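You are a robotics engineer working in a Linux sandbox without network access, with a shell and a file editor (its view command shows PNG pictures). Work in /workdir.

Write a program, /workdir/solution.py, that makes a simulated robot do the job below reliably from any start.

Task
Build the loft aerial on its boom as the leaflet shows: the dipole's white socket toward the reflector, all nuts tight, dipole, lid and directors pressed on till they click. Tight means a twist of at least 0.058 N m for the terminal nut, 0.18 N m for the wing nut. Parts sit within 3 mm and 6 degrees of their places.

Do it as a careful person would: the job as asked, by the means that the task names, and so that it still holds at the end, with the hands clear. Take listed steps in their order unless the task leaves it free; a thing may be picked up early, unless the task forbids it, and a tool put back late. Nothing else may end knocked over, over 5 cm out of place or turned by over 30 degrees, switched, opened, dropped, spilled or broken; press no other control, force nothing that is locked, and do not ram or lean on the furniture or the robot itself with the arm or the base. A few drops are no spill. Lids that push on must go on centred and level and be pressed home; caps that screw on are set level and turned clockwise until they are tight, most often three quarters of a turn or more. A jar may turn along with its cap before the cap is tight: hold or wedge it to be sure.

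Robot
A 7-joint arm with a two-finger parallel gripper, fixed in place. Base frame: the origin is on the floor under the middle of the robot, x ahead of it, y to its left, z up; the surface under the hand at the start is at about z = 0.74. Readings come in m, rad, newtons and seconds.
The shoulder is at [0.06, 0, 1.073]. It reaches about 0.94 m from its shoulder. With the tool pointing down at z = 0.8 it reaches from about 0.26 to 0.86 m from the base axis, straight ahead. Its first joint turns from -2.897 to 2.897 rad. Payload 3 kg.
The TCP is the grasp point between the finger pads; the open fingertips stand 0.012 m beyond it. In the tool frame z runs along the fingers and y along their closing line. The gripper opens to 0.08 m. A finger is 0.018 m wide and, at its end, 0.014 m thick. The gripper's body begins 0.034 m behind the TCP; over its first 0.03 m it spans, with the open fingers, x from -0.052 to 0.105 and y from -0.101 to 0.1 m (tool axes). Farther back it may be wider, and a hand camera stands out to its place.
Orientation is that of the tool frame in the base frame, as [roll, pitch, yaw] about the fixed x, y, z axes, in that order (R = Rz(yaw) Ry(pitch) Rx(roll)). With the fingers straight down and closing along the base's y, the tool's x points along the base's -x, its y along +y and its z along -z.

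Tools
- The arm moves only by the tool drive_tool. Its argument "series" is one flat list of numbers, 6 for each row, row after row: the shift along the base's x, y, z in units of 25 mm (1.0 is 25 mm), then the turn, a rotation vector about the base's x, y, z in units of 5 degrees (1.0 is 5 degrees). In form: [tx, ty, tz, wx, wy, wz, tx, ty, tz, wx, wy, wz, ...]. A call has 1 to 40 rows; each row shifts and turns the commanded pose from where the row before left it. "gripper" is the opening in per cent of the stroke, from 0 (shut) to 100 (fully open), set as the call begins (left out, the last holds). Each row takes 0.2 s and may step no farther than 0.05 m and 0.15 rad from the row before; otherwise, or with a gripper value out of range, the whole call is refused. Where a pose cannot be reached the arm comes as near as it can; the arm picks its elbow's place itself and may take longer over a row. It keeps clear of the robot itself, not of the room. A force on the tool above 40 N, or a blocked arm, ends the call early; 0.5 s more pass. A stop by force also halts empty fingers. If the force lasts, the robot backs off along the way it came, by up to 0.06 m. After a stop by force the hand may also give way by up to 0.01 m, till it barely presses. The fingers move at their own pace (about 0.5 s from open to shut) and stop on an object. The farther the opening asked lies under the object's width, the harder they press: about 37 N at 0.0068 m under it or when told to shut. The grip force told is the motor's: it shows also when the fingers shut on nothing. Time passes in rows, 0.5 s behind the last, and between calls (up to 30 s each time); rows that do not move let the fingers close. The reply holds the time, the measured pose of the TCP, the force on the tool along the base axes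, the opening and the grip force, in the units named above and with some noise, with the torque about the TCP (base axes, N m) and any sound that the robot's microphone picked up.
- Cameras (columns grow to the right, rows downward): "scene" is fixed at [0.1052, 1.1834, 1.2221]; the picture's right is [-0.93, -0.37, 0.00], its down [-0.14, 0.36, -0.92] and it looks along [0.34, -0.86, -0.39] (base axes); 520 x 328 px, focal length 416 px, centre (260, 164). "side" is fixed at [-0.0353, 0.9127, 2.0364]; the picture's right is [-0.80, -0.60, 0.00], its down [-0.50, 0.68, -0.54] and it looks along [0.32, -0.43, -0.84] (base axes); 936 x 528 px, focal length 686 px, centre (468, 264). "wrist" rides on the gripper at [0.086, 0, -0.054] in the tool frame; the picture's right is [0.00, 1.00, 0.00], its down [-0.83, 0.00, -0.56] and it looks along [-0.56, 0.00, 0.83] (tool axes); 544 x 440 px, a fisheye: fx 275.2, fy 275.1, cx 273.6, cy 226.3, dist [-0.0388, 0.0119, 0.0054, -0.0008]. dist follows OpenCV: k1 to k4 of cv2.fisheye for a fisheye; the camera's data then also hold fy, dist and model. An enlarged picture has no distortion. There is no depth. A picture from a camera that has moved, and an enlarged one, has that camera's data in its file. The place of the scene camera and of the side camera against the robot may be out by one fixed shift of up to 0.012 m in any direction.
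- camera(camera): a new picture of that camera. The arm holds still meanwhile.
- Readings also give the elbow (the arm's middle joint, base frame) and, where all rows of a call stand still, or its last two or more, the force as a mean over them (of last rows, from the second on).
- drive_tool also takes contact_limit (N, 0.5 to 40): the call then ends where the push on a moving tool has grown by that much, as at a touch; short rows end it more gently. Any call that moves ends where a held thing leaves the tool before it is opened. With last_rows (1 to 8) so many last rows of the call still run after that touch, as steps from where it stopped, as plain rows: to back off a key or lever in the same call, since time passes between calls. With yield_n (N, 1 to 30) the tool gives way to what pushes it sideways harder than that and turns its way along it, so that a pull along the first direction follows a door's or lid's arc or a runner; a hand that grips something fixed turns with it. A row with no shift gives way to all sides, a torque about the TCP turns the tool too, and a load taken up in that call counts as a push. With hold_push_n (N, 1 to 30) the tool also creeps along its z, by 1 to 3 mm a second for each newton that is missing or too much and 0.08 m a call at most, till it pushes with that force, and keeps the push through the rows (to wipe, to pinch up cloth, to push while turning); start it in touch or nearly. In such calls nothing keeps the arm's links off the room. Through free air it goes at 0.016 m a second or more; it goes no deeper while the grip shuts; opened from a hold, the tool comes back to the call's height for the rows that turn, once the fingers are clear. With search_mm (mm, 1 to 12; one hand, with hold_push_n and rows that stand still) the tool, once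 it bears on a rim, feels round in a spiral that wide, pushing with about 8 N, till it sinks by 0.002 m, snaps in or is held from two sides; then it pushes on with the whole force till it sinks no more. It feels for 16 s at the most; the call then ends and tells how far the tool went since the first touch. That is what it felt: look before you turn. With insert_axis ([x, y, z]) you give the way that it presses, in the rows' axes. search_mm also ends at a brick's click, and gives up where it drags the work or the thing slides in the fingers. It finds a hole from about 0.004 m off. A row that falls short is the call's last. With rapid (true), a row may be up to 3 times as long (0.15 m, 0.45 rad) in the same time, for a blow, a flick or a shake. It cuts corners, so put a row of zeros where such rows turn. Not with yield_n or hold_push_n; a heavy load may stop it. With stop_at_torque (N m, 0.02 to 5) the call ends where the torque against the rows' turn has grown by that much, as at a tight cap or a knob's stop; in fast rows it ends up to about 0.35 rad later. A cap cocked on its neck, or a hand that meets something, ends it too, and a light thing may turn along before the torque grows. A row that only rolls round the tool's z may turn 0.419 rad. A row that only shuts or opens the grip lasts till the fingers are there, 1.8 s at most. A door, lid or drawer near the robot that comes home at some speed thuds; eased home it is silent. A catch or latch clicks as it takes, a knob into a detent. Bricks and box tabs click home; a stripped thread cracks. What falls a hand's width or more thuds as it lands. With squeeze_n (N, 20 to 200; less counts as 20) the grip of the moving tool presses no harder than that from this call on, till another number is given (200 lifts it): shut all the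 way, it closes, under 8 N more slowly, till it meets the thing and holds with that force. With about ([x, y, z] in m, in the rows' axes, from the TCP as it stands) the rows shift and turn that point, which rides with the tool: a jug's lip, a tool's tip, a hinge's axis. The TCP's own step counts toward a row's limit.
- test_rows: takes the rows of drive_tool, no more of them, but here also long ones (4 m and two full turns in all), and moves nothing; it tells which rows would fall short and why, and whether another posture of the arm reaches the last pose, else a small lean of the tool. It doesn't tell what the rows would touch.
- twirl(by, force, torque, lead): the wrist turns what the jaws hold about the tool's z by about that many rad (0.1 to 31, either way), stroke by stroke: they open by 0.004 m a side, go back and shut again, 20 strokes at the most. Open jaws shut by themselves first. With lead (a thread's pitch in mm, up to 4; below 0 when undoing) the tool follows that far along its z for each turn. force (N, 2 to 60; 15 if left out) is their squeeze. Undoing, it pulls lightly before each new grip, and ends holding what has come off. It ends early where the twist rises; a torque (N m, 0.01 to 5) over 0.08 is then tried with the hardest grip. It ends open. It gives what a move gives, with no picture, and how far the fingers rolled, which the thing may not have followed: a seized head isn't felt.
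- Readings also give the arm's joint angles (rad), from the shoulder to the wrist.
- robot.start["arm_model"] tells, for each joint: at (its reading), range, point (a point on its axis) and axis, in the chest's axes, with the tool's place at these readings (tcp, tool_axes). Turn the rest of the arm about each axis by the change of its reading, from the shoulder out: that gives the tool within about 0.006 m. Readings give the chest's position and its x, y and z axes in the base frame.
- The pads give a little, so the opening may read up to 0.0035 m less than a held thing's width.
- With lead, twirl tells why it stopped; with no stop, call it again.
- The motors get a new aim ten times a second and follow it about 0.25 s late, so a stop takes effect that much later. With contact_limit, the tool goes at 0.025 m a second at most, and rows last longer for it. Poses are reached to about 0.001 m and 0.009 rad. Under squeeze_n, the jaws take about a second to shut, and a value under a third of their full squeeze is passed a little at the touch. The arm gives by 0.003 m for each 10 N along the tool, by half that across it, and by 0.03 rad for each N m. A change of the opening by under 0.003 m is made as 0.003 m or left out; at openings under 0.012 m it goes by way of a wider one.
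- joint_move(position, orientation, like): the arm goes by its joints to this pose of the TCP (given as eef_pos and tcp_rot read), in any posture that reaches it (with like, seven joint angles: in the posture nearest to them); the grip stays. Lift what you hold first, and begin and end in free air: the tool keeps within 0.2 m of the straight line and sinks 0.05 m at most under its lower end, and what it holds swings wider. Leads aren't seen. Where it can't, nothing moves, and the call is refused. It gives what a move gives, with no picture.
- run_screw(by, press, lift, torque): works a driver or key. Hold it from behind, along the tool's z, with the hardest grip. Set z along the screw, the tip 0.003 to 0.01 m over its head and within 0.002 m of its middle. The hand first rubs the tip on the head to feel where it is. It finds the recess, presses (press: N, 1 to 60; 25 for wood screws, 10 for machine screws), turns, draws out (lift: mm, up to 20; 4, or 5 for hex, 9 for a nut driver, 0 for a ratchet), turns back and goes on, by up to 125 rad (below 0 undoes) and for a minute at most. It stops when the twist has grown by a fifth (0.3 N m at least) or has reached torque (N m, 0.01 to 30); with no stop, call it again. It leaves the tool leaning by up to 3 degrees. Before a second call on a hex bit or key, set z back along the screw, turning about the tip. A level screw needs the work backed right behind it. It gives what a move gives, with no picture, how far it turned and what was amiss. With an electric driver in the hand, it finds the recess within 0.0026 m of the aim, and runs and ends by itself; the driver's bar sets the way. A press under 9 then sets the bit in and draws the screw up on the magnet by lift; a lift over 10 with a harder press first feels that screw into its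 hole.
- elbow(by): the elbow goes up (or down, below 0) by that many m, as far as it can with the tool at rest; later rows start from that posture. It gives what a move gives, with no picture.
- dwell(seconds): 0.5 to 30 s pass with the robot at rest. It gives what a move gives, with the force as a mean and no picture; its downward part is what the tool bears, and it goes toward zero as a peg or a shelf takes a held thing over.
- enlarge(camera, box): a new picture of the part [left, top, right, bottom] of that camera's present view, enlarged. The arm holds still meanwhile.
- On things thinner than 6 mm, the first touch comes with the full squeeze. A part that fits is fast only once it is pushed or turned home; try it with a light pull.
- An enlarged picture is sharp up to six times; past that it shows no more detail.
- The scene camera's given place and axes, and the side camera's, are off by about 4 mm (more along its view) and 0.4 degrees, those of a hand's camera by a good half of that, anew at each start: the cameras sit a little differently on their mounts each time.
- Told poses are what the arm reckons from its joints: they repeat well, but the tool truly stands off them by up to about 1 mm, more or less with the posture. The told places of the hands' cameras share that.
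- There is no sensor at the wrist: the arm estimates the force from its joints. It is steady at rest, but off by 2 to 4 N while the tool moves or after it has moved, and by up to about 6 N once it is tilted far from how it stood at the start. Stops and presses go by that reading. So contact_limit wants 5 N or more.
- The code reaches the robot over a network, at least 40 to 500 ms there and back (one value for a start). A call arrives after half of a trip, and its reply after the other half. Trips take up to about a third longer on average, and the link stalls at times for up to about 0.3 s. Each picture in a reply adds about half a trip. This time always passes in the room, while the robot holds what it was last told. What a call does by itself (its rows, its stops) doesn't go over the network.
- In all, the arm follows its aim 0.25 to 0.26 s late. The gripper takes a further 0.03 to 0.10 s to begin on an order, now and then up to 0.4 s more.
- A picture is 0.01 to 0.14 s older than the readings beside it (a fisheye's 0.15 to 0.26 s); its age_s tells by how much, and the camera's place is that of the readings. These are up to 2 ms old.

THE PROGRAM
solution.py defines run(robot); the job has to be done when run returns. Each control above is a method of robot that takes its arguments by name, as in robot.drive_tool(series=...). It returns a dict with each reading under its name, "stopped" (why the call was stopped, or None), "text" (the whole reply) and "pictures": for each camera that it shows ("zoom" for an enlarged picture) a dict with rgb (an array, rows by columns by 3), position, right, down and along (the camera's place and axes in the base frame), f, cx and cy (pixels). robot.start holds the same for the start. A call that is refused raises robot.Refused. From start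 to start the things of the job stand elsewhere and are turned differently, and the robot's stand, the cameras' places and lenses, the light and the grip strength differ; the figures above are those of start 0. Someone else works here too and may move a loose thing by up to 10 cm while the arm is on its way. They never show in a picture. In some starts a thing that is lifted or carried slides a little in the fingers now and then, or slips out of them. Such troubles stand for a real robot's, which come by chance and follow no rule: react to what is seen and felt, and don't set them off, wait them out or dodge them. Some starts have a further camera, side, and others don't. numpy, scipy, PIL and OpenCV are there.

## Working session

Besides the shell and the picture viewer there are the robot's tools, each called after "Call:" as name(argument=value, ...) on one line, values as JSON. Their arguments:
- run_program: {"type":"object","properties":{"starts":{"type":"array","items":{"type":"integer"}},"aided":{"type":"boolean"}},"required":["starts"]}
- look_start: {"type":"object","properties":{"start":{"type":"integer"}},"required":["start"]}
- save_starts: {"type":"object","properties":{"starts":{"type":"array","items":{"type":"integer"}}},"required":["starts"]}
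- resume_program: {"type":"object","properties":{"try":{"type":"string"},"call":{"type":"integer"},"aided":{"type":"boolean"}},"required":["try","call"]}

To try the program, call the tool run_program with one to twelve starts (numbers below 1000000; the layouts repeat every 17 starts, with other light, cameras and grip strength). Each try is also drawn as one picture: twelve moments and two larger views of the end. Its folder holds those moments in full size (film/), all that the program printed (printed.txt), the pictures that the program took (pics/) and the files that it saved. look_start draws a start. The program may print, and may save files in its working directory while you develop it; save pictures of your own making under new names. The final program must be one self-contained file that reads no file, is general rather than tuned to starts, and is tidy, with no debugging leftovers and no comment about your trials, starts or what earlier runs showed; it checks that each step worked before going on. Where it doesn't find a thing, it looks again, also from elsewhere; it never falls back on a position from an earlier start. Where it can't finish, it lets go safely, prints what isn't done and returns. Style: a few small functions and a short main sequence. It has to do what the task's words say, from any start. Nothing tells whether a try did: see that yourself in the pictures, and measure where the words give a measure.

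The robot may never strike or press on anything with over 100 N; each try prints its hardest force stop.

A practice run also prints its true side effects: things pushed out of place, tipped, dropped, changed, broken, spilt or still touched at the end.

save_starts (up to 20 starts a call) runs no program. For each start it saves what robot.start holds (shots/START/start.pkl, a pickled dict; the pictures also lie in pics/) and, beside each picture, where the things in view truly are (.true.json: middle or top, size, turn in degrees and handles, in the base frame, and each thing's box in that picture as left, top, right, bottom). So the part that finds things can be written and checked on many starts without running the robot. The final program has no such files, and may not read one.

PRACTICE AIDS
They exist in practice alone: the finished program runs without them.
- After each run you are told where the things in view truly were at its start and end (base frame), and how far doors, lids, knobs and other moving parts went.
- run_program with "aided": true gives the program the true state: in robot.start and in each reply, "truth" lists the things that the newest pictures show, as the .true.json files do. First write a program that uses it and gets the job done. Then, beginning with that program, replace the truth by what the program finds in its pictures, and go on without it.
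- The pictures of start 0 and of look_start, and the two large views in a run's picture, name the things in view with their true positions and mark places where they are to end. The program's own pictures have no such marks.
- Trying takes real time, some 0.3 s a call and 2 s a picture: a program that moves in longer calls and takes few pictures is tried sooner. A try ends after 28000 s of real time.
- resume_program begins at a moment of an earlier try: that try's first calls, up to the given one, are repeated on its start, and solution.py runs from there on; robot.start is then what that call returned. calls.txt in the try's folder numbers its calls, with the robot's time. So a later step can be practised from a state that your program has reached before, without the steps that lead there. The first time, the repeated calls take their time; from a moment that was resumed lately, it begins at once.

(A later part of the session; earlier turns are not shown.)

```bash
cd /workdir && ls && wc -l src/*.py && cat src/a_geom.py src/b_models.py
```

```text
__pycache__
dev
pics
runs
shots
solution.py
src
start0
tmp
  160 src/a_geom.py
  179 src/b_models.py
  165 src/c_fit.py
  181 src/d_arm.py
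  148 src/e_bench.py
  226 src/f_find.py
  254 src/g_plan.py
  182 src/h_handle.py
  193 src/i_mount.py
   77 src/j_main.py
 1765 total
"""Builds the loft aerial on its boom, in the order of the leaflet.

Every part has a small solid model. Parts are found by their colours in pictures of the hand's
camera and measured by fitting the model's edges, on the table and again between the fingers.
Grasps are chosen by testing a model of hand and arm against the models of all that was found.
"""
import contextlib
import functools
import itertools
import re

import cv2
import numpy as np
from scipy.spatial import ConvexHull, cKDTree
from scipy.spatial.transform import Rotation

MM = 0.001
X, Y, Z = np.eye(3)


# ---------------------------------------------------------------- poses (4 x 4 matrices)

def shift(x=0.0, y=0.0, z=0.0):
    T = np.eye(4)
    T[:3, 3] = x, y, z
    return T


def turn(axis, degrees):
    T = np.eye(4)
    T[:3, :3] = Rotation.from_rotvec(np.radians(degrees) * np.asarray(axis, float)).as_matrix()
    return T


def nudge(step):
    """The pose given by a shift and a rotation vector."""
    T = shift(*step[:3])
    T[:3, :3] = Rotation.from_rotvec(step[3:6]).as_matrix()
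    return T


def inv(T):
    out = np.eye(4)
    out[:3, :3] = T[:3, :3].T
    out[:3, 3] = -T[:3, :3].T @ T[:3, 3]
    return out


def apply(T, points):
    return np.asarray(points, float) @ T[:3, :3].T + T[:3, 3]


def rotvec(T):
    return Rotation.from_matrix(T[:3, :3]).as_rotvec()


def gap(A, B):
    """Distance (m) and angle (degrees) between two poses."""
    return np.linalg.norm(A[:3, 3] - B[:3, 3]), np.degrees(np.linalg.norm(rotvec(inv(A) @ B)))


def heading(v):
    return np.degrees(np.arctan2(v[1], v[0]))


def wrap(degrees):
    return (degrees + 180) % 360 - 180


def raised(T, z):
    return shift(z=max(0.0, z - T[2, 3])) @ T


def pointing_down(point, yaw, lean=0.0):
    """A tool pose. At yaw 0 the camera is on the -x side; a positive lean lowers the camera."""
    return shift(*point) @ turn(Z, yaw) @ turn(Y, 180 - lean)


# ---------------------------------------------------------------- solid models

def box(x, y, z):
    return np.array(list(itertools.product(x, y, z)), float)


def rod(a, b, radius, sides=32):
    a, b = np.array(a, float), np.array(b, float)
    u = np.cross(b - a, X if abs((b - a)[0]) < 0.9 * np.linalg.norm(b - a) else Z)
    v = np.cross(b - a, u)
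    angles = np.linspace(0, 2 * np.pi, sides, endpoint=False)[:, None]
    ring = np.cos(angles) * u / np.linalg.norm(u) + np.sin(angles) * v / np.linalg.norm(v)
    return np.vstack([a + radius * ring, b + radius * ring])


def post(x, y, z, radius):
    return rod((x, y, z[0]), (x, y, z[1]), radius)


def plate(outline, y):
    """A flat solid with this outline in x and z."""
    return np.array([(x, side, z) for x, z in outline for side in y], float)


class Shape:
    """A union of convex solids, each given as (colour, corner points in mm)."""

    def __init__(self, solids, spacing=1.0):
        self.colours = np.array([colour for colour, _ in solids])
        self.solids = [points * MM for _, points in solids]
        self.corners = np.vstack(self.solids)
        self.low, self.high = self.corners.min(0), self.corners.max(0)
        hulls = [ConvexHull(points) for points in self.solids]
        planes = [np.unique(hull.equations.round(7), axis=0) for hull in hulls]
        self.planes = np.vstack(planes)
        self.first_plane = np.cumsum([0] + [len(p) for p in planes[:-1]])
        edges = [edge_points(hull, spacing * MM) for hull in hulls]
        self.points, self.tangents, self.face_a, self.face_b = np.vstack(edges).transpose(1, 0, 2)
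        self.edge_colours = np.repeat(self.colours, [len(e) for e in edges])
        self.sharp = (self.face_a * self.face_b).sum(1) < 0.85
        grain = max(4, 4 * spacing) * MM
        surface = np.vstack([self.corners, self.points] + [face_points(hull, 0.7 * grain) for hull in hulls])
        self.cloud = surface[np.unique((surface / grain).round(), axis=0, return_index=True)[1]]

    def clearance(self, points, most):
        """How far the nearest of the points stays outside, up to a most."""
        for axis in (2, 0, 1):
            points = points[(points[:, axis] > self.low[axis] - most) & (points[:, axis] < self.high[axis] + most)]
        heights = points @ self.planes[:, :3].T + self.planes[:, 3]
        return np.maximum.reduceat(heights, self.first_plane, axis=1).min(initial=most)

    def hides(self, points, eye, margin=-0.05 * MM):
        """For each point, whether the shape lies between it and the eye."""
        near = (points @ self.planes[:, :3].T + self.planes[:, 3] - margin).astype(np.float32)
        slope = (self.planes[:, :3] @ eye + self.planes[:, 3] - margin).astype(np.float32) - near
        crossing = -near / np.where(slope == 0, 1e-12, slope)
        enter = np.maximum.reduceat(np.where(slope < 0, crossing, 0), self.first_plane, axis=1)
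        leave = np.minimum.reduceat(np.where(slope >= 0, crossing, 1), self.first_plane, axis=1)
        return (np.maximum(enter, 0) < np.minimum(leave, 1)).any(1)


def edge_points(hull, spacing):
    """Points along a hull's edges, each with its tangent and the normals on both sides."""
    found, run = [], 0.0
    normals = hull.equations[:, :3]
    for i, neighbours in enumerate(hull.neighbors):
        for k, j in enumerate(neighbours):
            if j > i and normals[i] @ normals[j] < 0.99999:
                a, b = hull.points[np.delete(hull.simplices[i], k)]
                length = np.linalg.norm(b - a)
                run += length / spacing
                count, run = int(run), run % 1
                found += [(a + (b - a) * (n + 0.5) / count, (b - a) / length, normals[i], normals[j])
                          for n in range(count)]
    return np.array(found).reshape(-1, 4, 3)


def face_points(hull, spacing):
    triangles = hull.points[hull.simplices]
    areas = np.linalg.norm(np.cross(triangles[:, 1] - triangles[:, 0], triangles[:, 2] - triangles[:, 0]), axis=1)
    triangles = np.repeat(triangles, (areas / spacing ** 2).astype(int), axis=0)
    return np.einsum("ni,nij->nj", np.random.default_rng(0).dirichlet(np.ones(3), len(triangles)), triangles)


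# ---------------------------------------------------------------- the aerial, the leaflet and the hand (mm)

SIDES = (-1, 1)
LOOKS_LIKE = {"black": "light", "yellow": "gold"}
TABLE_Z, BOOM_HEIGHT = 0.7404, 0.08
DIPOLE_X, TERMINAL_Y = 80, 19
DIRECTOR_X = (140, 190, 240, 290, 340, 390, 440)


def boom_shape():
    """Origin at the foot of the stud, x toward the directors."""
    solids = [("light", box((-58.5, 454.5), (-7.3, 7.3), (-14.8, 0))), ("light", post(0, 0, (-1, 10.5), 3))]
    solids += [("black", box(x, (-7.5, 7.5), (-15, 0.1))) for x in ((-61, -58.5), (454.5, 457))]
    solids += [("light", post(x, 0, (-1, 4.3), 2.5)) for x in (DIPOLE_X,) + DIRECTOR_X]
    for x in (39.5, 364.5):
        solids += [("foot", box((x - 19.6, x + 19.6), (-34.6, 34.6), (-80, -75.6))),
                   ("foot", post(x, 0, (-76, -15), 11))]
    return Shape(solids, 1.5)


def reflector_shape():
    """Origin under the bracket's hole, where it rests on the boom."""
    solids = [("light", box((-43, 17), (-9.7, 9.7), (0, 2))), ("hole", post(0, 0, (1.9, 2.05), 3.9))]
    solids += [("mirror", box((-44.8, -42.8), (-120, 120), (z, z + 9.8))) for z in (20.2, 40.2)]
    solids += [("mirror", box((-44.8, -42.8), (-22, 22), (0, 50)))]
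    for s in SIDES:
        solids += [("mirror", box((-43, 17), (7.8 * s, 9.7 * s), (-12, 1))),
                   ("light", box((-43, -17.3), (12 * s, 120 * s), (-40, -38.4)))]
        solids += [("mirror", box((-44.8, -42.8), (12 * s, 120 * s), (z, z + 9.8))) for z in (-40, -19.9, 0.1)]
        solids += [("mirror", box((-44.8, -42.8), (a * s, b * s), (-40, 50))) for a, b in ((9, 22), (111, 120))]
    return Shape(solids, 1.5)


def wing_nut_shape():
    wing = np.array([(6.4, 1.1), (11.5, 3.3), (17.1, 12), (16, 17.7), (11.5, 17.9), (6.4, 9.7)])
    return Shape([("gold", post(0, 0, (0, 9.2), 6.9))]
                 + [("gold", plate(wing * (s, 1), (-1.5, 1.5))) for s in SIDES], 0.5)


def dipole_shape():
    """Origin where it rests on the boom; the socket points along -x."""
    solids = [("black", box((-23.8, 23.8), (-34.8, 34.8), (0, 12))),
              ("black", box((-21.7, 21.7), (-32.7, 32.7), (11, 15))), ("light", rod((-23, 0, 7), (-38, 0, 7), 5))]
    arc = [(16 * np.cos(a), 102 + 16 * np.sin(a)) for a in np.linspace(0, np.pi, 5)]
    for s in SIDES:
        solids += [("black", box((-20, 20), (7.8 * s, 11 * s), (-12, 1))),
                   ("gold", post(0, TERMINAL_Y * s, (14, 24), 2)),
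                   ("tube", rod((16 * s, -102, 8), (16 * s, 102, 8), 4, sides=8))]
        solids += [("tube", rod((a[0], s * a[1], 8), (b[0], s * b[1], 8), 4, sides=8)) for a, b in zip(arc, arc[1:])]
    return Shape(solids, 1.0)


def board_shape():
    solids = [("green", box((-16, 16), (-28, 28), (0, 1.6))), ("coil", box((-7, 7), (-5, 5), (1, 13.6)))]
    return Shape(solids + [("hole", post(0, TERMINAL_Y * s, (-0.05, 1.65), 2.85)) for s in SIDES], 0.7)


def terminal_nut_shape():
    return Shape([("gold", post(0, 0, (0, 5), 5.1)), ("gold", post(0, 0, (3.8, 18.2), 7.1)),
                  ("hole", post(0, 0, (-0.05, 18.25), 2.2))], 0.5)


def lid_shape():
    """The thin second solid stands for the rim of its opening."""
    return Shape([("light", box((-23.8, 23.8), (-34.8, 34.8), (0, 30))),
                  ("light", box((-21.8, 21.8), (-32.8, 32.8), (-0.05, 0.1)))], 1.0)


def director_shape(colour, length):
    """Origin where it rests on the boom; the rod lies along y."""
    solids = [(colour, box((-9.9, 9.9), (-11.9, 11.9), (0, 16.7)))]
    solids += [(colour, box((-9.9, 9.9), (7.9 * s, 11.9 * s), (-12, 0))) for s in SIDES]
    for s in SIDES:
        joint = (0, s * (length / 2 - 4), 10.8)
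        solids += [("tube", rod((0, 11 * s, 10.8), joint, 4, sides=8)), (colour, rod(joint, (0, s * length / 2, 10.8), 4.5, sides=12))]
    return Shape(solids, 0.8)


def leaflet_shape():
    """Origin in the middle of its lower edge; it leans back along x."""
    return Shape([("paper", plate(((0, 0), (1, 4), (147, 269), (149, 268), (3, 0)), (-210, 210))),
                  ("prop", plate(((10, 0), (135, 240), (193, 0)), (-170, 170)))], 3.0)


def finger_shape():
    """What the camera sees of a finger, with its pad's face at y = 0."""
    return Shape([("pad", box((-8.65, 8.65), (-0.3, 9.1), (-7.5, 7.5))),
                  ("finger", box((-8.65, 8.65), (9.1, 14), (-7.5, 7.5))),
                  ("shank", np.vstack([box((-8.65, 8.65), (8, 15), (-7.5,)), box((-10, 10), (19, 33), (-27,))]))], 0.4)


@functools.lru_cache(maxsize=None)
def hand_shape(opening, seen=False):
    """The room that the hand takes up, in the tool's frame, or just what of it the camera sees."""
    y, solids = opening / 2, [box((-21, 21), (-103, 103), (-50, -34.5))]
    for s in SIDES:
        solids += [box((-9, 9), (s * y, s * (y + 15)), (-7.5, 9 if seen else 12)),
                   np.vstack([box((-9, 9), (s * y, s * (y + 15)), (-4,)),
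                              box((-10, 10), (s * (y + 8), s * (y + (32 if seen else 25.5))), (-22, -34))])]
    if not seen:
        solids += [box((-32, 32), (-104, 104), (-115, -50)), box((-52, 52), (-90, 90), (-165, -115)),
                   plate(((94, -47), (115, -76), (95, -90), (73, -61)), (-16, 16)),
                   box((30, 90), (-8, 8), (-105, -68)), box((-53, -30), (-30, 30), (-90, -43))]
    return Shape([("hand", solid) for solid in solids], 20.0)


BOOM, LEAFLET, FINGER = boom_shape(), leaflet_shape(), finger_shape()


class Hold:
    """A place for the TCP on a part and the axis that the fingers close along. A firm hold serves
    for mounting. To clear the table, the hand may take it higher by its slack."""

    def __init__(self, point, axis, width, firm=False, slack=4.5):
        self.point, self.axis, self.width = np.array(point) * MM, axis, width * MM
        self.firm, self.slack = firm, slack * MM

    def span(self, twist):
        """The opening at which fingers that are askew by a twist first touch."""
        return (self.width + 0.018 * abs(np.sin(np.radians(twist)))) / np.cos(np.radians(twist))


class Kind:
    """A kind of part. Its rests are the ways it can lie on a table: upright, then tipped ever
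    farther; the first few are usual. Its twins are the turns about its upright that leave it the same."""

    def __init__(self, name, shape, colour, holds=(), tips=(), usual=1, twins=(0, 180)):
        self.name, self.shape, self.colour, self.holds, self.usual = name, shape, colour, holds, usual
        self.twins = [turn(Z, angle) for angle in twins]
        self.middle = (shape.low + shape.high) / 2
        self.radius = np.linalg.norm(shape.corners - self.middle, axis=1).max()
        self.rests = [self.resting(T) for T in (np.eye(4), *tips)]

    def resting(self, T):
        """The turned part with its middle over the origin and its lowest point at z = 0."""
        return shift(*-apply(T, self.middle)[:2], -apply(T, self.shape.corners)[:, 2].min()) @ T


def director_kind(colour, length):
    holds = [Hold((0, 0, z), X, 19.8, firm=True) for z in (13, 23)]
    holds += [Hold((17 * s, 0, 3.2), Y, 23.8, slack=2.5) for s in SIDES]
    holds += [Hold((0, 0, z), Y, 23.8, slack=6.5) for z in (-4.5, -9)]
    holds += [Hold((0, y * s, 10.8), axis, 8, slack=10) for y in (25, 42, length / 2 - 6) for s in SIDES for axis in (X, Z)]
    return Kind(f"{colour} director", director_shape(colour, length), LOOKS_LIKE.get(colour, colour), holds,
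                tips=[turn(Y, 90), turn(Y, 180)], usual=2)


REFLECTOR = Kind("reflector", reflector_shape(), "light", tips=[turn(Y, 39), turn(Y, -90)], twins=(0,), holds=[
    Hold((-43.8, 0, 38), X, 2, firm=True), Hold((0, 0, -4), Y, 19.4, slack=10),
    *(Hold((-43.8, 45 * s, 45), X, 2) for s in SIDES)])
WING_NUT = Kind("wing nut", wing_nut_shape(), "gold", usual=5,
                tips=[turn(X, 90) @ turn(Z, roll) for roll in (0, 18.5, -18.5)] + [turn(X, 121)], holds=[
    Hold((0, 0, 15.5), Y, 13.8, firm=True), Hold((0, 0, 14.5), X, 34.2, slack=14), Hold((0, 0, 6.6), Z, 13.3, slack=10),
    *(Hold((-2.3 * s, 0, 10.5), turn(Y, 38 * s)[:3, 0], 30.3, slack=10) for s in SIDES)])
DIPOLE = Kind("dipole", dipole_shape(), "light", tips=[turn(Y, a) for a in (90, 158, 197.5)], twins=(0,), holds=[
    Hold((0, 0, 10), Y, 69.6, firm=True), Hold((-35, 0, 7), Y, 10, slack=10), Hold((-40, 0, 9), Y, 10),
    *(Hold((0, y * s, 8), X, width) for y, width in ((22, 47.6), (48, 40), (70, 40), (92, 40)) for s in SIDES)])
BOARD = Kind("matching board", board_shape(), "green", tips=[turn(Y, 127), turn(X, 152.5), turn(Y, 180)], holds=[
    Hold((0, 0, 15), X, 14, firm=True), Hold((0, 0, 17), Y, 10),
    Hold((0, 0, 0.8), X, 32, slack=8), Hold((0, 0, 0.8), Y, 56, slack=8)])
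TERMINAL_NUT = Kind("terminal nut", terminal_nut_shape(), "gold", tips=[turn(X, 90), turn(X, 180)], usual=2,
                    twins=range(0, 360, 30), holds=[
    *(Hold((0, 0, 24.7), turn(Z, angle)[:3, 0], 14, firm=True) for angle in range(0, 180, 30)),
    Hold((0, 0, 11), X, 14, slack=10), Hold((0, 0, 9), Z, 18, slack=10)])
LID = Kind("lid", lid_shape(), "light", tips=[turn(Y, 90), turn(X, 90), turn(Y, 180)], holds=[
    Hold((0, 0, 22), X, 47.6, firm=True), Hold((0, 0, 22), Y, 69.6, slack=10),
    *(Hold((0, 22 * s, 22), X, 47.6, slack=10) for s in SIDES)])
LONG, MEDIUM, SHORT = director_kind("red", 170), director_kind("yellow", 150), director_kind("blue", 130)
KINDS = (REFLECTOR, WING_NUT, DIPOLE, BOARD, TERMINAL_NUT, LID, LONG, MEDIUM, SHORT)
LOOK_ALIKES = ((LONG,), (SHORT,), (BOARD,), (MEDIUM, WING_NUT, TERMINAL_NUT), (LID, DIPOLE, REFLECTOR))
SHEET = Kind("leaflet", LEAFLET, "paper", twins=(0,))

# The leaflet's steps: each kind with its seat in the boom's frame.
STEPS = [(kind, shift(*np.array(seat) * MM)) for kind, seat in (
    (REFLECTOR, (0, 0, 0)), (WING_NUT, (0, 0, 2)), (DIPOLE, (DIPOLE_X, 0, 0)), (BOARD, (DIPOLE_X, 0, 16)),
    *((TERMINAL_NUT, (DIPOLE_X, TERMINAL_Y * s, 17.6)) for s in SIDES), (LID, (DIPOLE_X, 0, 12)),
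    *zip([LONG] * 2 + [MEDIUM] * 2 + [SHORT] * 3, [(x, 0, 0) for x in DIRECTOR_X]))]
```

```bash
cd /workdir && cat src/c_fit.py src/d_arm.py
```

```text
# ---------------------------------------------------------------- pictures

COLOURS = ("light", "paper", "gold", "red", "blue", "green")
VAGUE = ("tube", "coil", "prop", "shank", "hand")


def ramp(value, start, end):
    return np.clip((value - start) / (end - start), 0, 1)


def colour_maps(rgb, table_colour):
    """How much each pixel looks like each of COLOURS, judged by its hue against the table's."""
    red, green, blue = np.moveaxis(np.log(rgb + 8) - np.log(table_colour + 8), -1, 0)
    u, v = red - green, blue - green
    greyer, yellower = 0.62 * v - 0.79 * u, -0.62 * u - 0.79 * v
    light = ramp(greyer, 0.06, 0.13) * ramp(greyer, 0.36, 0.28) * ramp(np.abs(yellower), 0.12, 0.07)
    white = ramp(np.minimum(red, blue), 0.4, 0.65) * ramp(yellower, 0.11, 0.06)
    paper = cv2.morphologyEx(ramp(green - np.median(green), 0.3, 0.6), cv2.MORPH_CLOSE, np.ones((15, 15)))
    return np.dstack([np.maximum(light, white), paper, ramp(yellower, 0.04, 0.11) * ramp(u, -0.26, -0.2),
                      ramp(u, 0.12, 0.28) * ramp(v, -0.3, -0.2), ramp(v, 0.2, 0.3),
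                      ramp(u, -0.25, -0.4) * ramp(v, 0.1, 0.03)]).astype(np.float32)


class View:
    """An enlarged (undistorted) picture of the hand's camera with the poses that go with it."""

    def __init__(self, picture, tool, opening, table_colour=None):
        self.rgb, self.tool, self.opening = picture["rgb"], tool, opening
        self.f, self.centre = picture["f"], np.array([picture["cx"], picture["cy"]]) - 0.5
        self.camera = self.told = camera_pose(picture)
        self.smooth = cv2.GaussianBlur(self.rgb.astype(np.float32), (0, 0), 0.9)
        self.middle_colour = np.median(self.smooth[::4, ::4], axis=(0, 1))
        self.colours = colour_maps(self.smooth, self.middle_colour if table_colour is None else table_colour)
        self.layers = np.dstack([self.smooth, 100 * self.colour("gold"), 100 * self.colour("paper")]).astype(np.float32)

    eye = property(lambda self: self.camera[:3, 3])

    def colour(self, name):
        return self.colours[..., COLOURS.index(name)]

    def project(self, points):
        q = apply(inv(self.camera), points)
        return self.centre + self.f * q[..., :2] / np.maximum(q[..., 2:], 1e-3)

    def shows(self, pixels, border=3):
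        return ((pixels > border) & (pixels < np.array(self.rgb.shape[1::-1]) - 1 - border)).all(-1)

    def fingers(self):
        return [(FINGER, self.tool @ turn(Z, a) @ shift(y=self.opening / 2)) for a in (0, 180)]

    def hand(self):
        return [(hand_shape(round(self.opening / MM), seen=True), self.tool)]

    def top_view(self, image, frame, cells):
        """An image of this view laid onto the plane z = 0 of a frame (rows y, columns x)."""
        grid = np.stack(np.meshgrid(cells, cells, [0.0]), -1)[:, :, 0]
        return cv2.remap(image, self.project(apply(frame, grid)).astype(np.float32), None, cv2.INTER_LINEAR)

    def uncovered(self, things, margin=2):
        """1 where the picture shows none of the things, else 0."""
        mask = np.ones(self.rgb.shape[:2], np.float32)
        for shape, T in things:
            for solid in shape.solids:
                points = apply(T, solid)
                if apply(inv(self.camera), points)[:, 2].max() > 0.01:
                    fill(mask, self.project(points), 0)
        return cv2.erode(mask, np.ones((2 * margin + 1,) * 2))


def fill(image, pixels, value):
    cv2.fillConvexPoly(image, cv2.convexHull((np.clip(pixels, -3e4, 3e4) * 8).astype(np.int32)), value, shift=3)


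def camera_pose(picture):
    T = shift(*picture["position"])
    T[:3, :3] = Rotation.from_matrix(np.column_stack([picture[k] for k in ("right", "down", "along")])).as_matrix()
    return T


# ---------------------------------------------------------------- fitting models to a picture's edges

def outline(view, shape, T, blockers, limit=500):
    """Indices of the shape's edge points that the view shows. Of brass only the rim counts."""
    eye = apply(inv(T), view.eye)
    sight = eye - shape.points
    front_a, front_b = (shape.face_a * sight).sum(1) > 0, (shape.face_b * sight).sum(1) > 0
    crease = shape.sharp & front_a & (shape.edge_colours != "gold")
    index = np.flatnonzero(((front_a != front_b) | crease) & ~np.isin(shape.edge_colours, VAGUE))
    index = index[view.shows(view.project(apply(T, shape.points[index])))]
    index = index[::len(index) // (3 * limit) + 1]
    index = index[~shape.hides(shape.points[index], eye)]
    index = index[np.unique(view.project(apply(T, shape.points[index])) // 4, axis=0, return_index=True)[1]]
    for other, pose in blockers:
        local = apply(inv(pose) @ T, shape.points[index])
        index = index[~other.hides(local, apply(inv(pose), view.eye), 0.5 * MM)]
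    return index


class Edges:
    """The steps in brightness or colour found across each visible model edge, within three widths."""

    def __init__(self, view, shape, T, blockers, width):
        index = outline(view, shape, T, blockers)
        self.points = shape.points[index]
        self.pixels = view.project(apply(T, self.points))
        along = view.project(apply(T, self.points + 0.1 * MM * shape.tangents[index])) - self.pixels
        along /= np.linalg.norm(along, axis=1, keepdims=True) + 1e-9
        self.normals = along[:, ::-1] * (1, -1)
        self.offsets = self.strengths = np.zeros((0, 1))
        self.width = 1.0
        if len(index):
            self.width = max(1.0, width * view.f / np.median(np.linalg.norm(apply(T, self.points) - view.eye, axis=1)))
            reach = int(3 * self.width) + 2
            gold, paper = (shape.edge_colours[index] == name for name in ("gold", "paper"))
            layers = np.column_stack([~(gold | paper)] * 3 + [gold, paper])[:, None]
            self.search(view, along, np.arange(-reach, reach + 1), layers)

    def search(self, view, along, steps, layers):
        line = self.pixels[:, None] + steps[:, None] * self.normals[:, None]
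        profile = layers * sum(cv2.remap(view.layers, (line + k * along[:, None]).astype(np.float32), None,
                                         cv2.INTER_LINEAR, borderMode=cv2.BORDER_REPLICATE) for k in (-2, 0, 2)) / 3
        slope = np.linalg.norm(profile[:, 2:] - profile[:, :-2], axis=2)
        before, here, after = slope[:, :-2], slope[:, 1:-1], slope[:, 2:]
        peak = (here > before) & (here >= after)
        self.offsets = steps[2:-2] + peak * 0.5 * (after - before) / (np.abs(2 * here - before - after) + 1e-6)
        contrast = (here / (profile[:, 2:-2].sum(2) / 3 + np.where(layers[..., 0], 40, 150))) ** 2
        self.strengths = peak * contrast / (contrast + 0.15 ** 2)

    def misfit(self, view, T):
        """How far each edge point has moved across its edge, in widths."""
        return ((view.project(apply(T, self.points)) - self.pixels) * self.normals).sum(1) / self.width

    def match(self, misfit):
        """The way to the likeliest step from each edge point, and how far to trust it."""
        way = self.offsets / self.width - misfit[:, None]
        weight = self.strengths * np.exp(-0.5 * way ** 2)
        total = weight.sum(1)
        return (weight * way).sum(1) / (total + 1e-9), total / (total + 0.25)


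def fit(scene, spread, widths, start=0.0):
    """Finds the parameters for which scene(parameters), a list of (view, shape, pose, blockers),
    lies best on the pictures' edges, looking for them within ever smaller widths (mm). Returns them
    with the share of edge points that found an edge."""
    spread = np.asarray(spread, float)
    values = np.zeros(len(spread)) + start
    for width in widths:
        edges = [Edges(*item, width * MM) for item in scene(values)]

        def misfits(at):
            return [e.misfit(view, T) for e, (view, _, T, _) in zip(edges, scene(at))]

        here = np.concatenate(misfits(values))
        if len(here) < 10:
            return values, 0.0
        slopes = np.column_stack([(np.concatenate(misfits(values + 0.01 * step)) - here) / 0.01
                                  for step in np.diag(spread)])
        for _ in range(6):
            way, trust = np.hstack([e.match(m) for e, m in zip(edges, misfits(values))])
            weighted = slopes.T * trust / 9
            values = values + spread * np.linalg.solve(weighted @ slopes + np.eye(len(spread)),
                                                       weighted @ way - values / spread)
    return values, float(np.mean(trust > 0.4))


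# ---------------------------------------------------------------- the arm

ELBOW_RANGE, WRIST_FROM_SHOULDER = (0.52, 2.99), 0.225


class Trouble(Exception):
    """Something did not go as planned."""


class Kinematics:
    """Works on many postures at once; poses are in the base frame."""

    def __init__(self, start):
        model = start["arm_model"]
        chest = np.array(start["chest position"])
        self.at, self.axes = np.array(model["at"]), np.array(model["axis"])
        self.axes /= np.linalg.norm(self.axes, axis=1, keepdims=True)
        self.low, self.high = np.array(model["range"]).T
        self.low[3], self.high[3] = ELBOW_RANGE
        self.points = np.array(model["point"]) + chest
        self.tool = told_pose(start)
        self.cross = np.cross(np.eye(3), self.axes[:, None])

    def forward(self, q):
        """Tool poses, and each joint's axis and a point on it."""
        R, p, axes, points = np.tile(np.eye(3), (len(q), 1, 1)), np.zeros((len(q), 3)), [], []
        for angle, axis, point, K in zip((q - self.at).T[:, :, None, None], self.axes, self.points, self.cross):
            axes.append(R @ axis)
            points.append(R @ point + p)
            R = R @ (np.eye(3) + np.sin(angle) * K + (1 - np.cos(angle)) * (K @ K))
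            p = points[-1] - R @ point
        T = np.tile(np.eye(4), (len(q), 1, 1))
        T[:, :3, :3], T[:, :3, 3] = R, p
        return T @ self.tool, np.stack(axes, 1), np.stack(points, 1)

    def solve(self, goals, q, steps, ease=0.0):
        """Moves postures q toward the goals by least joint motion, as the arm itself does; with
        ease, also toward an upright elbow and the middle of the ranges. Tells which arrived."""
        q = np.array(q, float)
        for step in range(steps + 1):
            T, axes, points = self.forward(q)
            spin = Rotation.from_matrix(goals[:, :3, :3] @ T[:, :3, :3].transpose(0, 2, 1)).as_rotvec()
            error = np.hstack([goals[:, :3, 3] - T[:, :3, 3], 0.3 * spin])
            if step == steps:
                return q, np.linalg.norm(error, axis=1) < 1.5 * MM
            J = np.concatenate([np.cross(axes, T[:, None, :3, 3] - points), 0.3 * axes], 2)
            drift = -ease * (step < steps - 5) * self.strain_slope(q)
            wanted = error - np.einsum("nji,nj->ni", J, drift)
            move = J @ np.linalg.solve(J.transpose(0, 2, 1) @ J + 1e-4 * np.eye(6), wanted[:, :, None])
            move = move[:, :, 0] + drift
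            q += move / np.maximum(1, np.abs(move).max(1, keepdims=True) / 0.4)
            q = np.clip(q, self.low + 0.03, self.high - 0.03)

    def strain(self, q):
        """Grows toward the joints' limits, a stretched elbow and a straight wrist."""
        near_limit = np.maximum(0, 1 - np.minimum(q - self.low, self.high - q) / 0.4).sum(1)
        return 3 * near_limit + 3 * np.maximum(0, 1 - q[:, 3]) + 3 * np.maximum(0, 0.4 - q[:, 5])

    def strain_slope(self, q):
        spent = (2 * q - self.low - self.high) / (self.high - self.low)
        return 2 * spent ** 7 + q * (0, 0, 0.6, 0, 0.1, 0, 0)

    def postures(self, goals):
        """An easy posture for each goal, and whether it reaches it with room to rise past the shoulder."""
        bearing = np.arctan2(goals[:, 1, 3], goals[:, 0, 3] - self.points[0, 0])
        q = np.outer(bearing, np.eye(7)[0]) + (0, 0.3, 0, 2.0, 0, 0.9, 0)
        q[:, 6] = bearing - np.arctan2(-goals[:, 0, 1], goals[:, 1, 1])
        middle = (self.low[6] + self.high[6]) / 2
        q[:, 6] = np.clip((q[:, 6] - middle + np.pi) % (2 * np.pi) - np.pi + middle, self.low[6], self.high[6])
        q, reached = self.solve(goals, q, 30, ease=0.3)
        wrists = self.forward(q)[2][:, 5] - self.points[0]
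        reached &= np.hypot(wrists[:, 0], wrists[:, 1]) > WRIST_FROM_SHOULDER
        return q, reached & (self.solve(shift(z=0.1) @ goals, q, 10)[1] | (goals[:, 2, 3] > TABLE_Z + 0.15))

    def lifts(self, T, posture, heights):
        """The postures for a pose as it is raised to each of the heights, or as near as it gets. It
        is drawn in or out if it must be."""
        outward, least_bend = turn(Z, heading(T[:3, 3]))[:3, 0], min(0.75, posture[3] - 0.01)
        for z in heights:
            goals = np.array([shift(*step * outward) @ raised(T, z) for step in (0, -0.02, 0.03, -0.05, 0.07, -0.1)])
            q, reached = self.solve(goals, [posture] * len(goals), 12)
            reached &= q[:, 3] > least_bend
            posture = q[reached.argmax()] if reached.any() else posture
            yield posture


def told_pose(reading):
    T = shift(*reading["eef_pos"])
    T[:3, :3] = Rotation.from_euler("xyz", reading["tcp_rot"]).as_matrix()
    return T


def between(A, B, step=0.04, degrees=7.0):
    """Poses on the straight way from A (left out) to B."""
    distance, angle = gap(A, B)
    count = int(max(1, np.ceil(distance / step), np.ceil(angle / degrees)))
    way = np.r_[B[:3, 3] - A[:3, 3], rotvec(B @ inv(A))]
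    return [shift(*(A[:3, 3] + k * way[:3])) @ nudge(np.r_[0, 0, 0, k * way[3:]]) @ shift(*-A[:3, 3]) @ A
            for k in np.arange(1, count + 1) / count]


class Arm:
    """The robot's calls in terms of poses."""

    def __init__(self, robot):
        self.robot, self.reading = robot, robot.start
        self.kinematics = Kinematics(robot.start)
        self.aim = self.tool
        self.lens = robot.start["pictures"]["wrist"]
        self.told_mount = inv(self.tool) @ camera_pose(self.lens)
        self.correction, self.table_colour, self.snaps = np.eye(4), None, 0

    tool = property(lambda self: told_pose(self.reading))
    joints = property(lambda self: np.array(self.reading["joint angles"]))
    opening = property(lambda self: self.reading["gripper_width"])
    mount = property(lambda self: self.told_mount @ self.correction)

    def call(self, name, **arguments):
        try:
            self.reading = getattr(self.robot, name)(**arguments)
        except self.robot.Refused as refusal:
            raise Trouble(f"the robot refused a move ({refusal})") from refusal
        self.aim = self.tool
        self.snaps += bool(re.search(r"heard:.*(snap|click)", self.reading["text"]))
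        return self.reading

    def drive(self, poses, rest=0, **options):
        """Runs rows through the poses, then rows that stand still. True if nothing stopped it."""
        poses = [self.aim] + list(poses)
        rows = [np.r_[(b - a)[:3, 3] / 0.025, np.degrees(rotvec(b @ inv(a))) / 5] for a, b in zip(poses, poses[1:])]
        rows += [np.zeros(6)] * rest
        for first in range(0, len(rows), 40):
            reading = self.call("drive_tool", series=np.ravel(rows[first:first + 40]).tolist(), **options)
            if reading["stopped"] or re.search("out of reach|leant on", reading["text"]):
                return False
        if gap(self.tool, poses[-1])[0] < 1.5 * MM:
            self.aim = poses[-1]
        return True

    def move(self, *goals, step=0.04, degrees=7.0, **options):
        stops = (self.aim,) + goals
        return self.drive([T for a, b in zip(stops, stops[1:]) for T in between(a, b, step, degrees)], **options)

    def settle(self, goal, point=(0, 0, 0), within=0.35 * MM, **options):
        """Goes to a nearby pose and trims away, at a point of the tool, what the joints' coarse steps leave over."""
        free = self.move(goal, step=0.01, **options)
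        for _ in range(3):
            error = apply(goal, point) - apply(self.tool, point)
            if not free or (np.linalg.norm(error[:2]) < within and abs(error[2]) < 2 * within):
                break
            free = self.move(shift(*0.7 * error) @ self.aim, **options)
        return free

    def grip(self, opening, **options):
        return self.drive([], rest=4, gripper=float(np.clip(opening / 0.08 * 100, 0, 100)), **options)

    def swing(self, goal, posture):
        """Goes by the joints, to the posture nearest to the one given."""
        self.call("joint_move", position=goal[:3, 3].tolist(), like=posture.tolist(),
                  orientation=Rotation.from_matrix(goal[:3, :3]).as_euler("xyz").tolist())

    def picture(self, box):
        zoom = self.robot.enlarge(camera="wrist", box=[int(v) for v in box])["pictures"]["zoom"]
        view = View(zoom, camera_pose(zoom) @ inv(self.told_mount), self.opening, self.table_colour)
        view.camera = view.told @ self.correction
        return view

    def look(self, points, margin=0.01):
        """An enlarged picture that takes in the points."""
        q = apply(inv(self.tool @ self.mount), np.atleast_2d(points))
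        off_axis = np.hypot(q[:, 0], q[:, 1]) + 1e-9
        angle = np.arctan2(off_axis, q[:, 2])
        radius = self.lens["f"] * angle * np.polyval(np.r_[self.lens["dist"][::-1], 1], angle ** 2)
        pixels = q[:, :2] * (radius / off_axis)[:, None] + (self.lens["cx"], self.lens["cy"])
        low, high = pixels.min(0), pixels.max(0)
        half = np.maximum((high - low) / 2 + margin * self.lens["f"] / np.linalg.norm(q, axis=1).mean(), 40)
        size = np.array(self.lens["rgb"].shape[1::-1])
        middle = np.clip((low + high) / 2, 80, size - 80)
        return self.picture(np.r_[np.maximum(middle - half, 30), np.minimum(middle + half, size - 30)])
```

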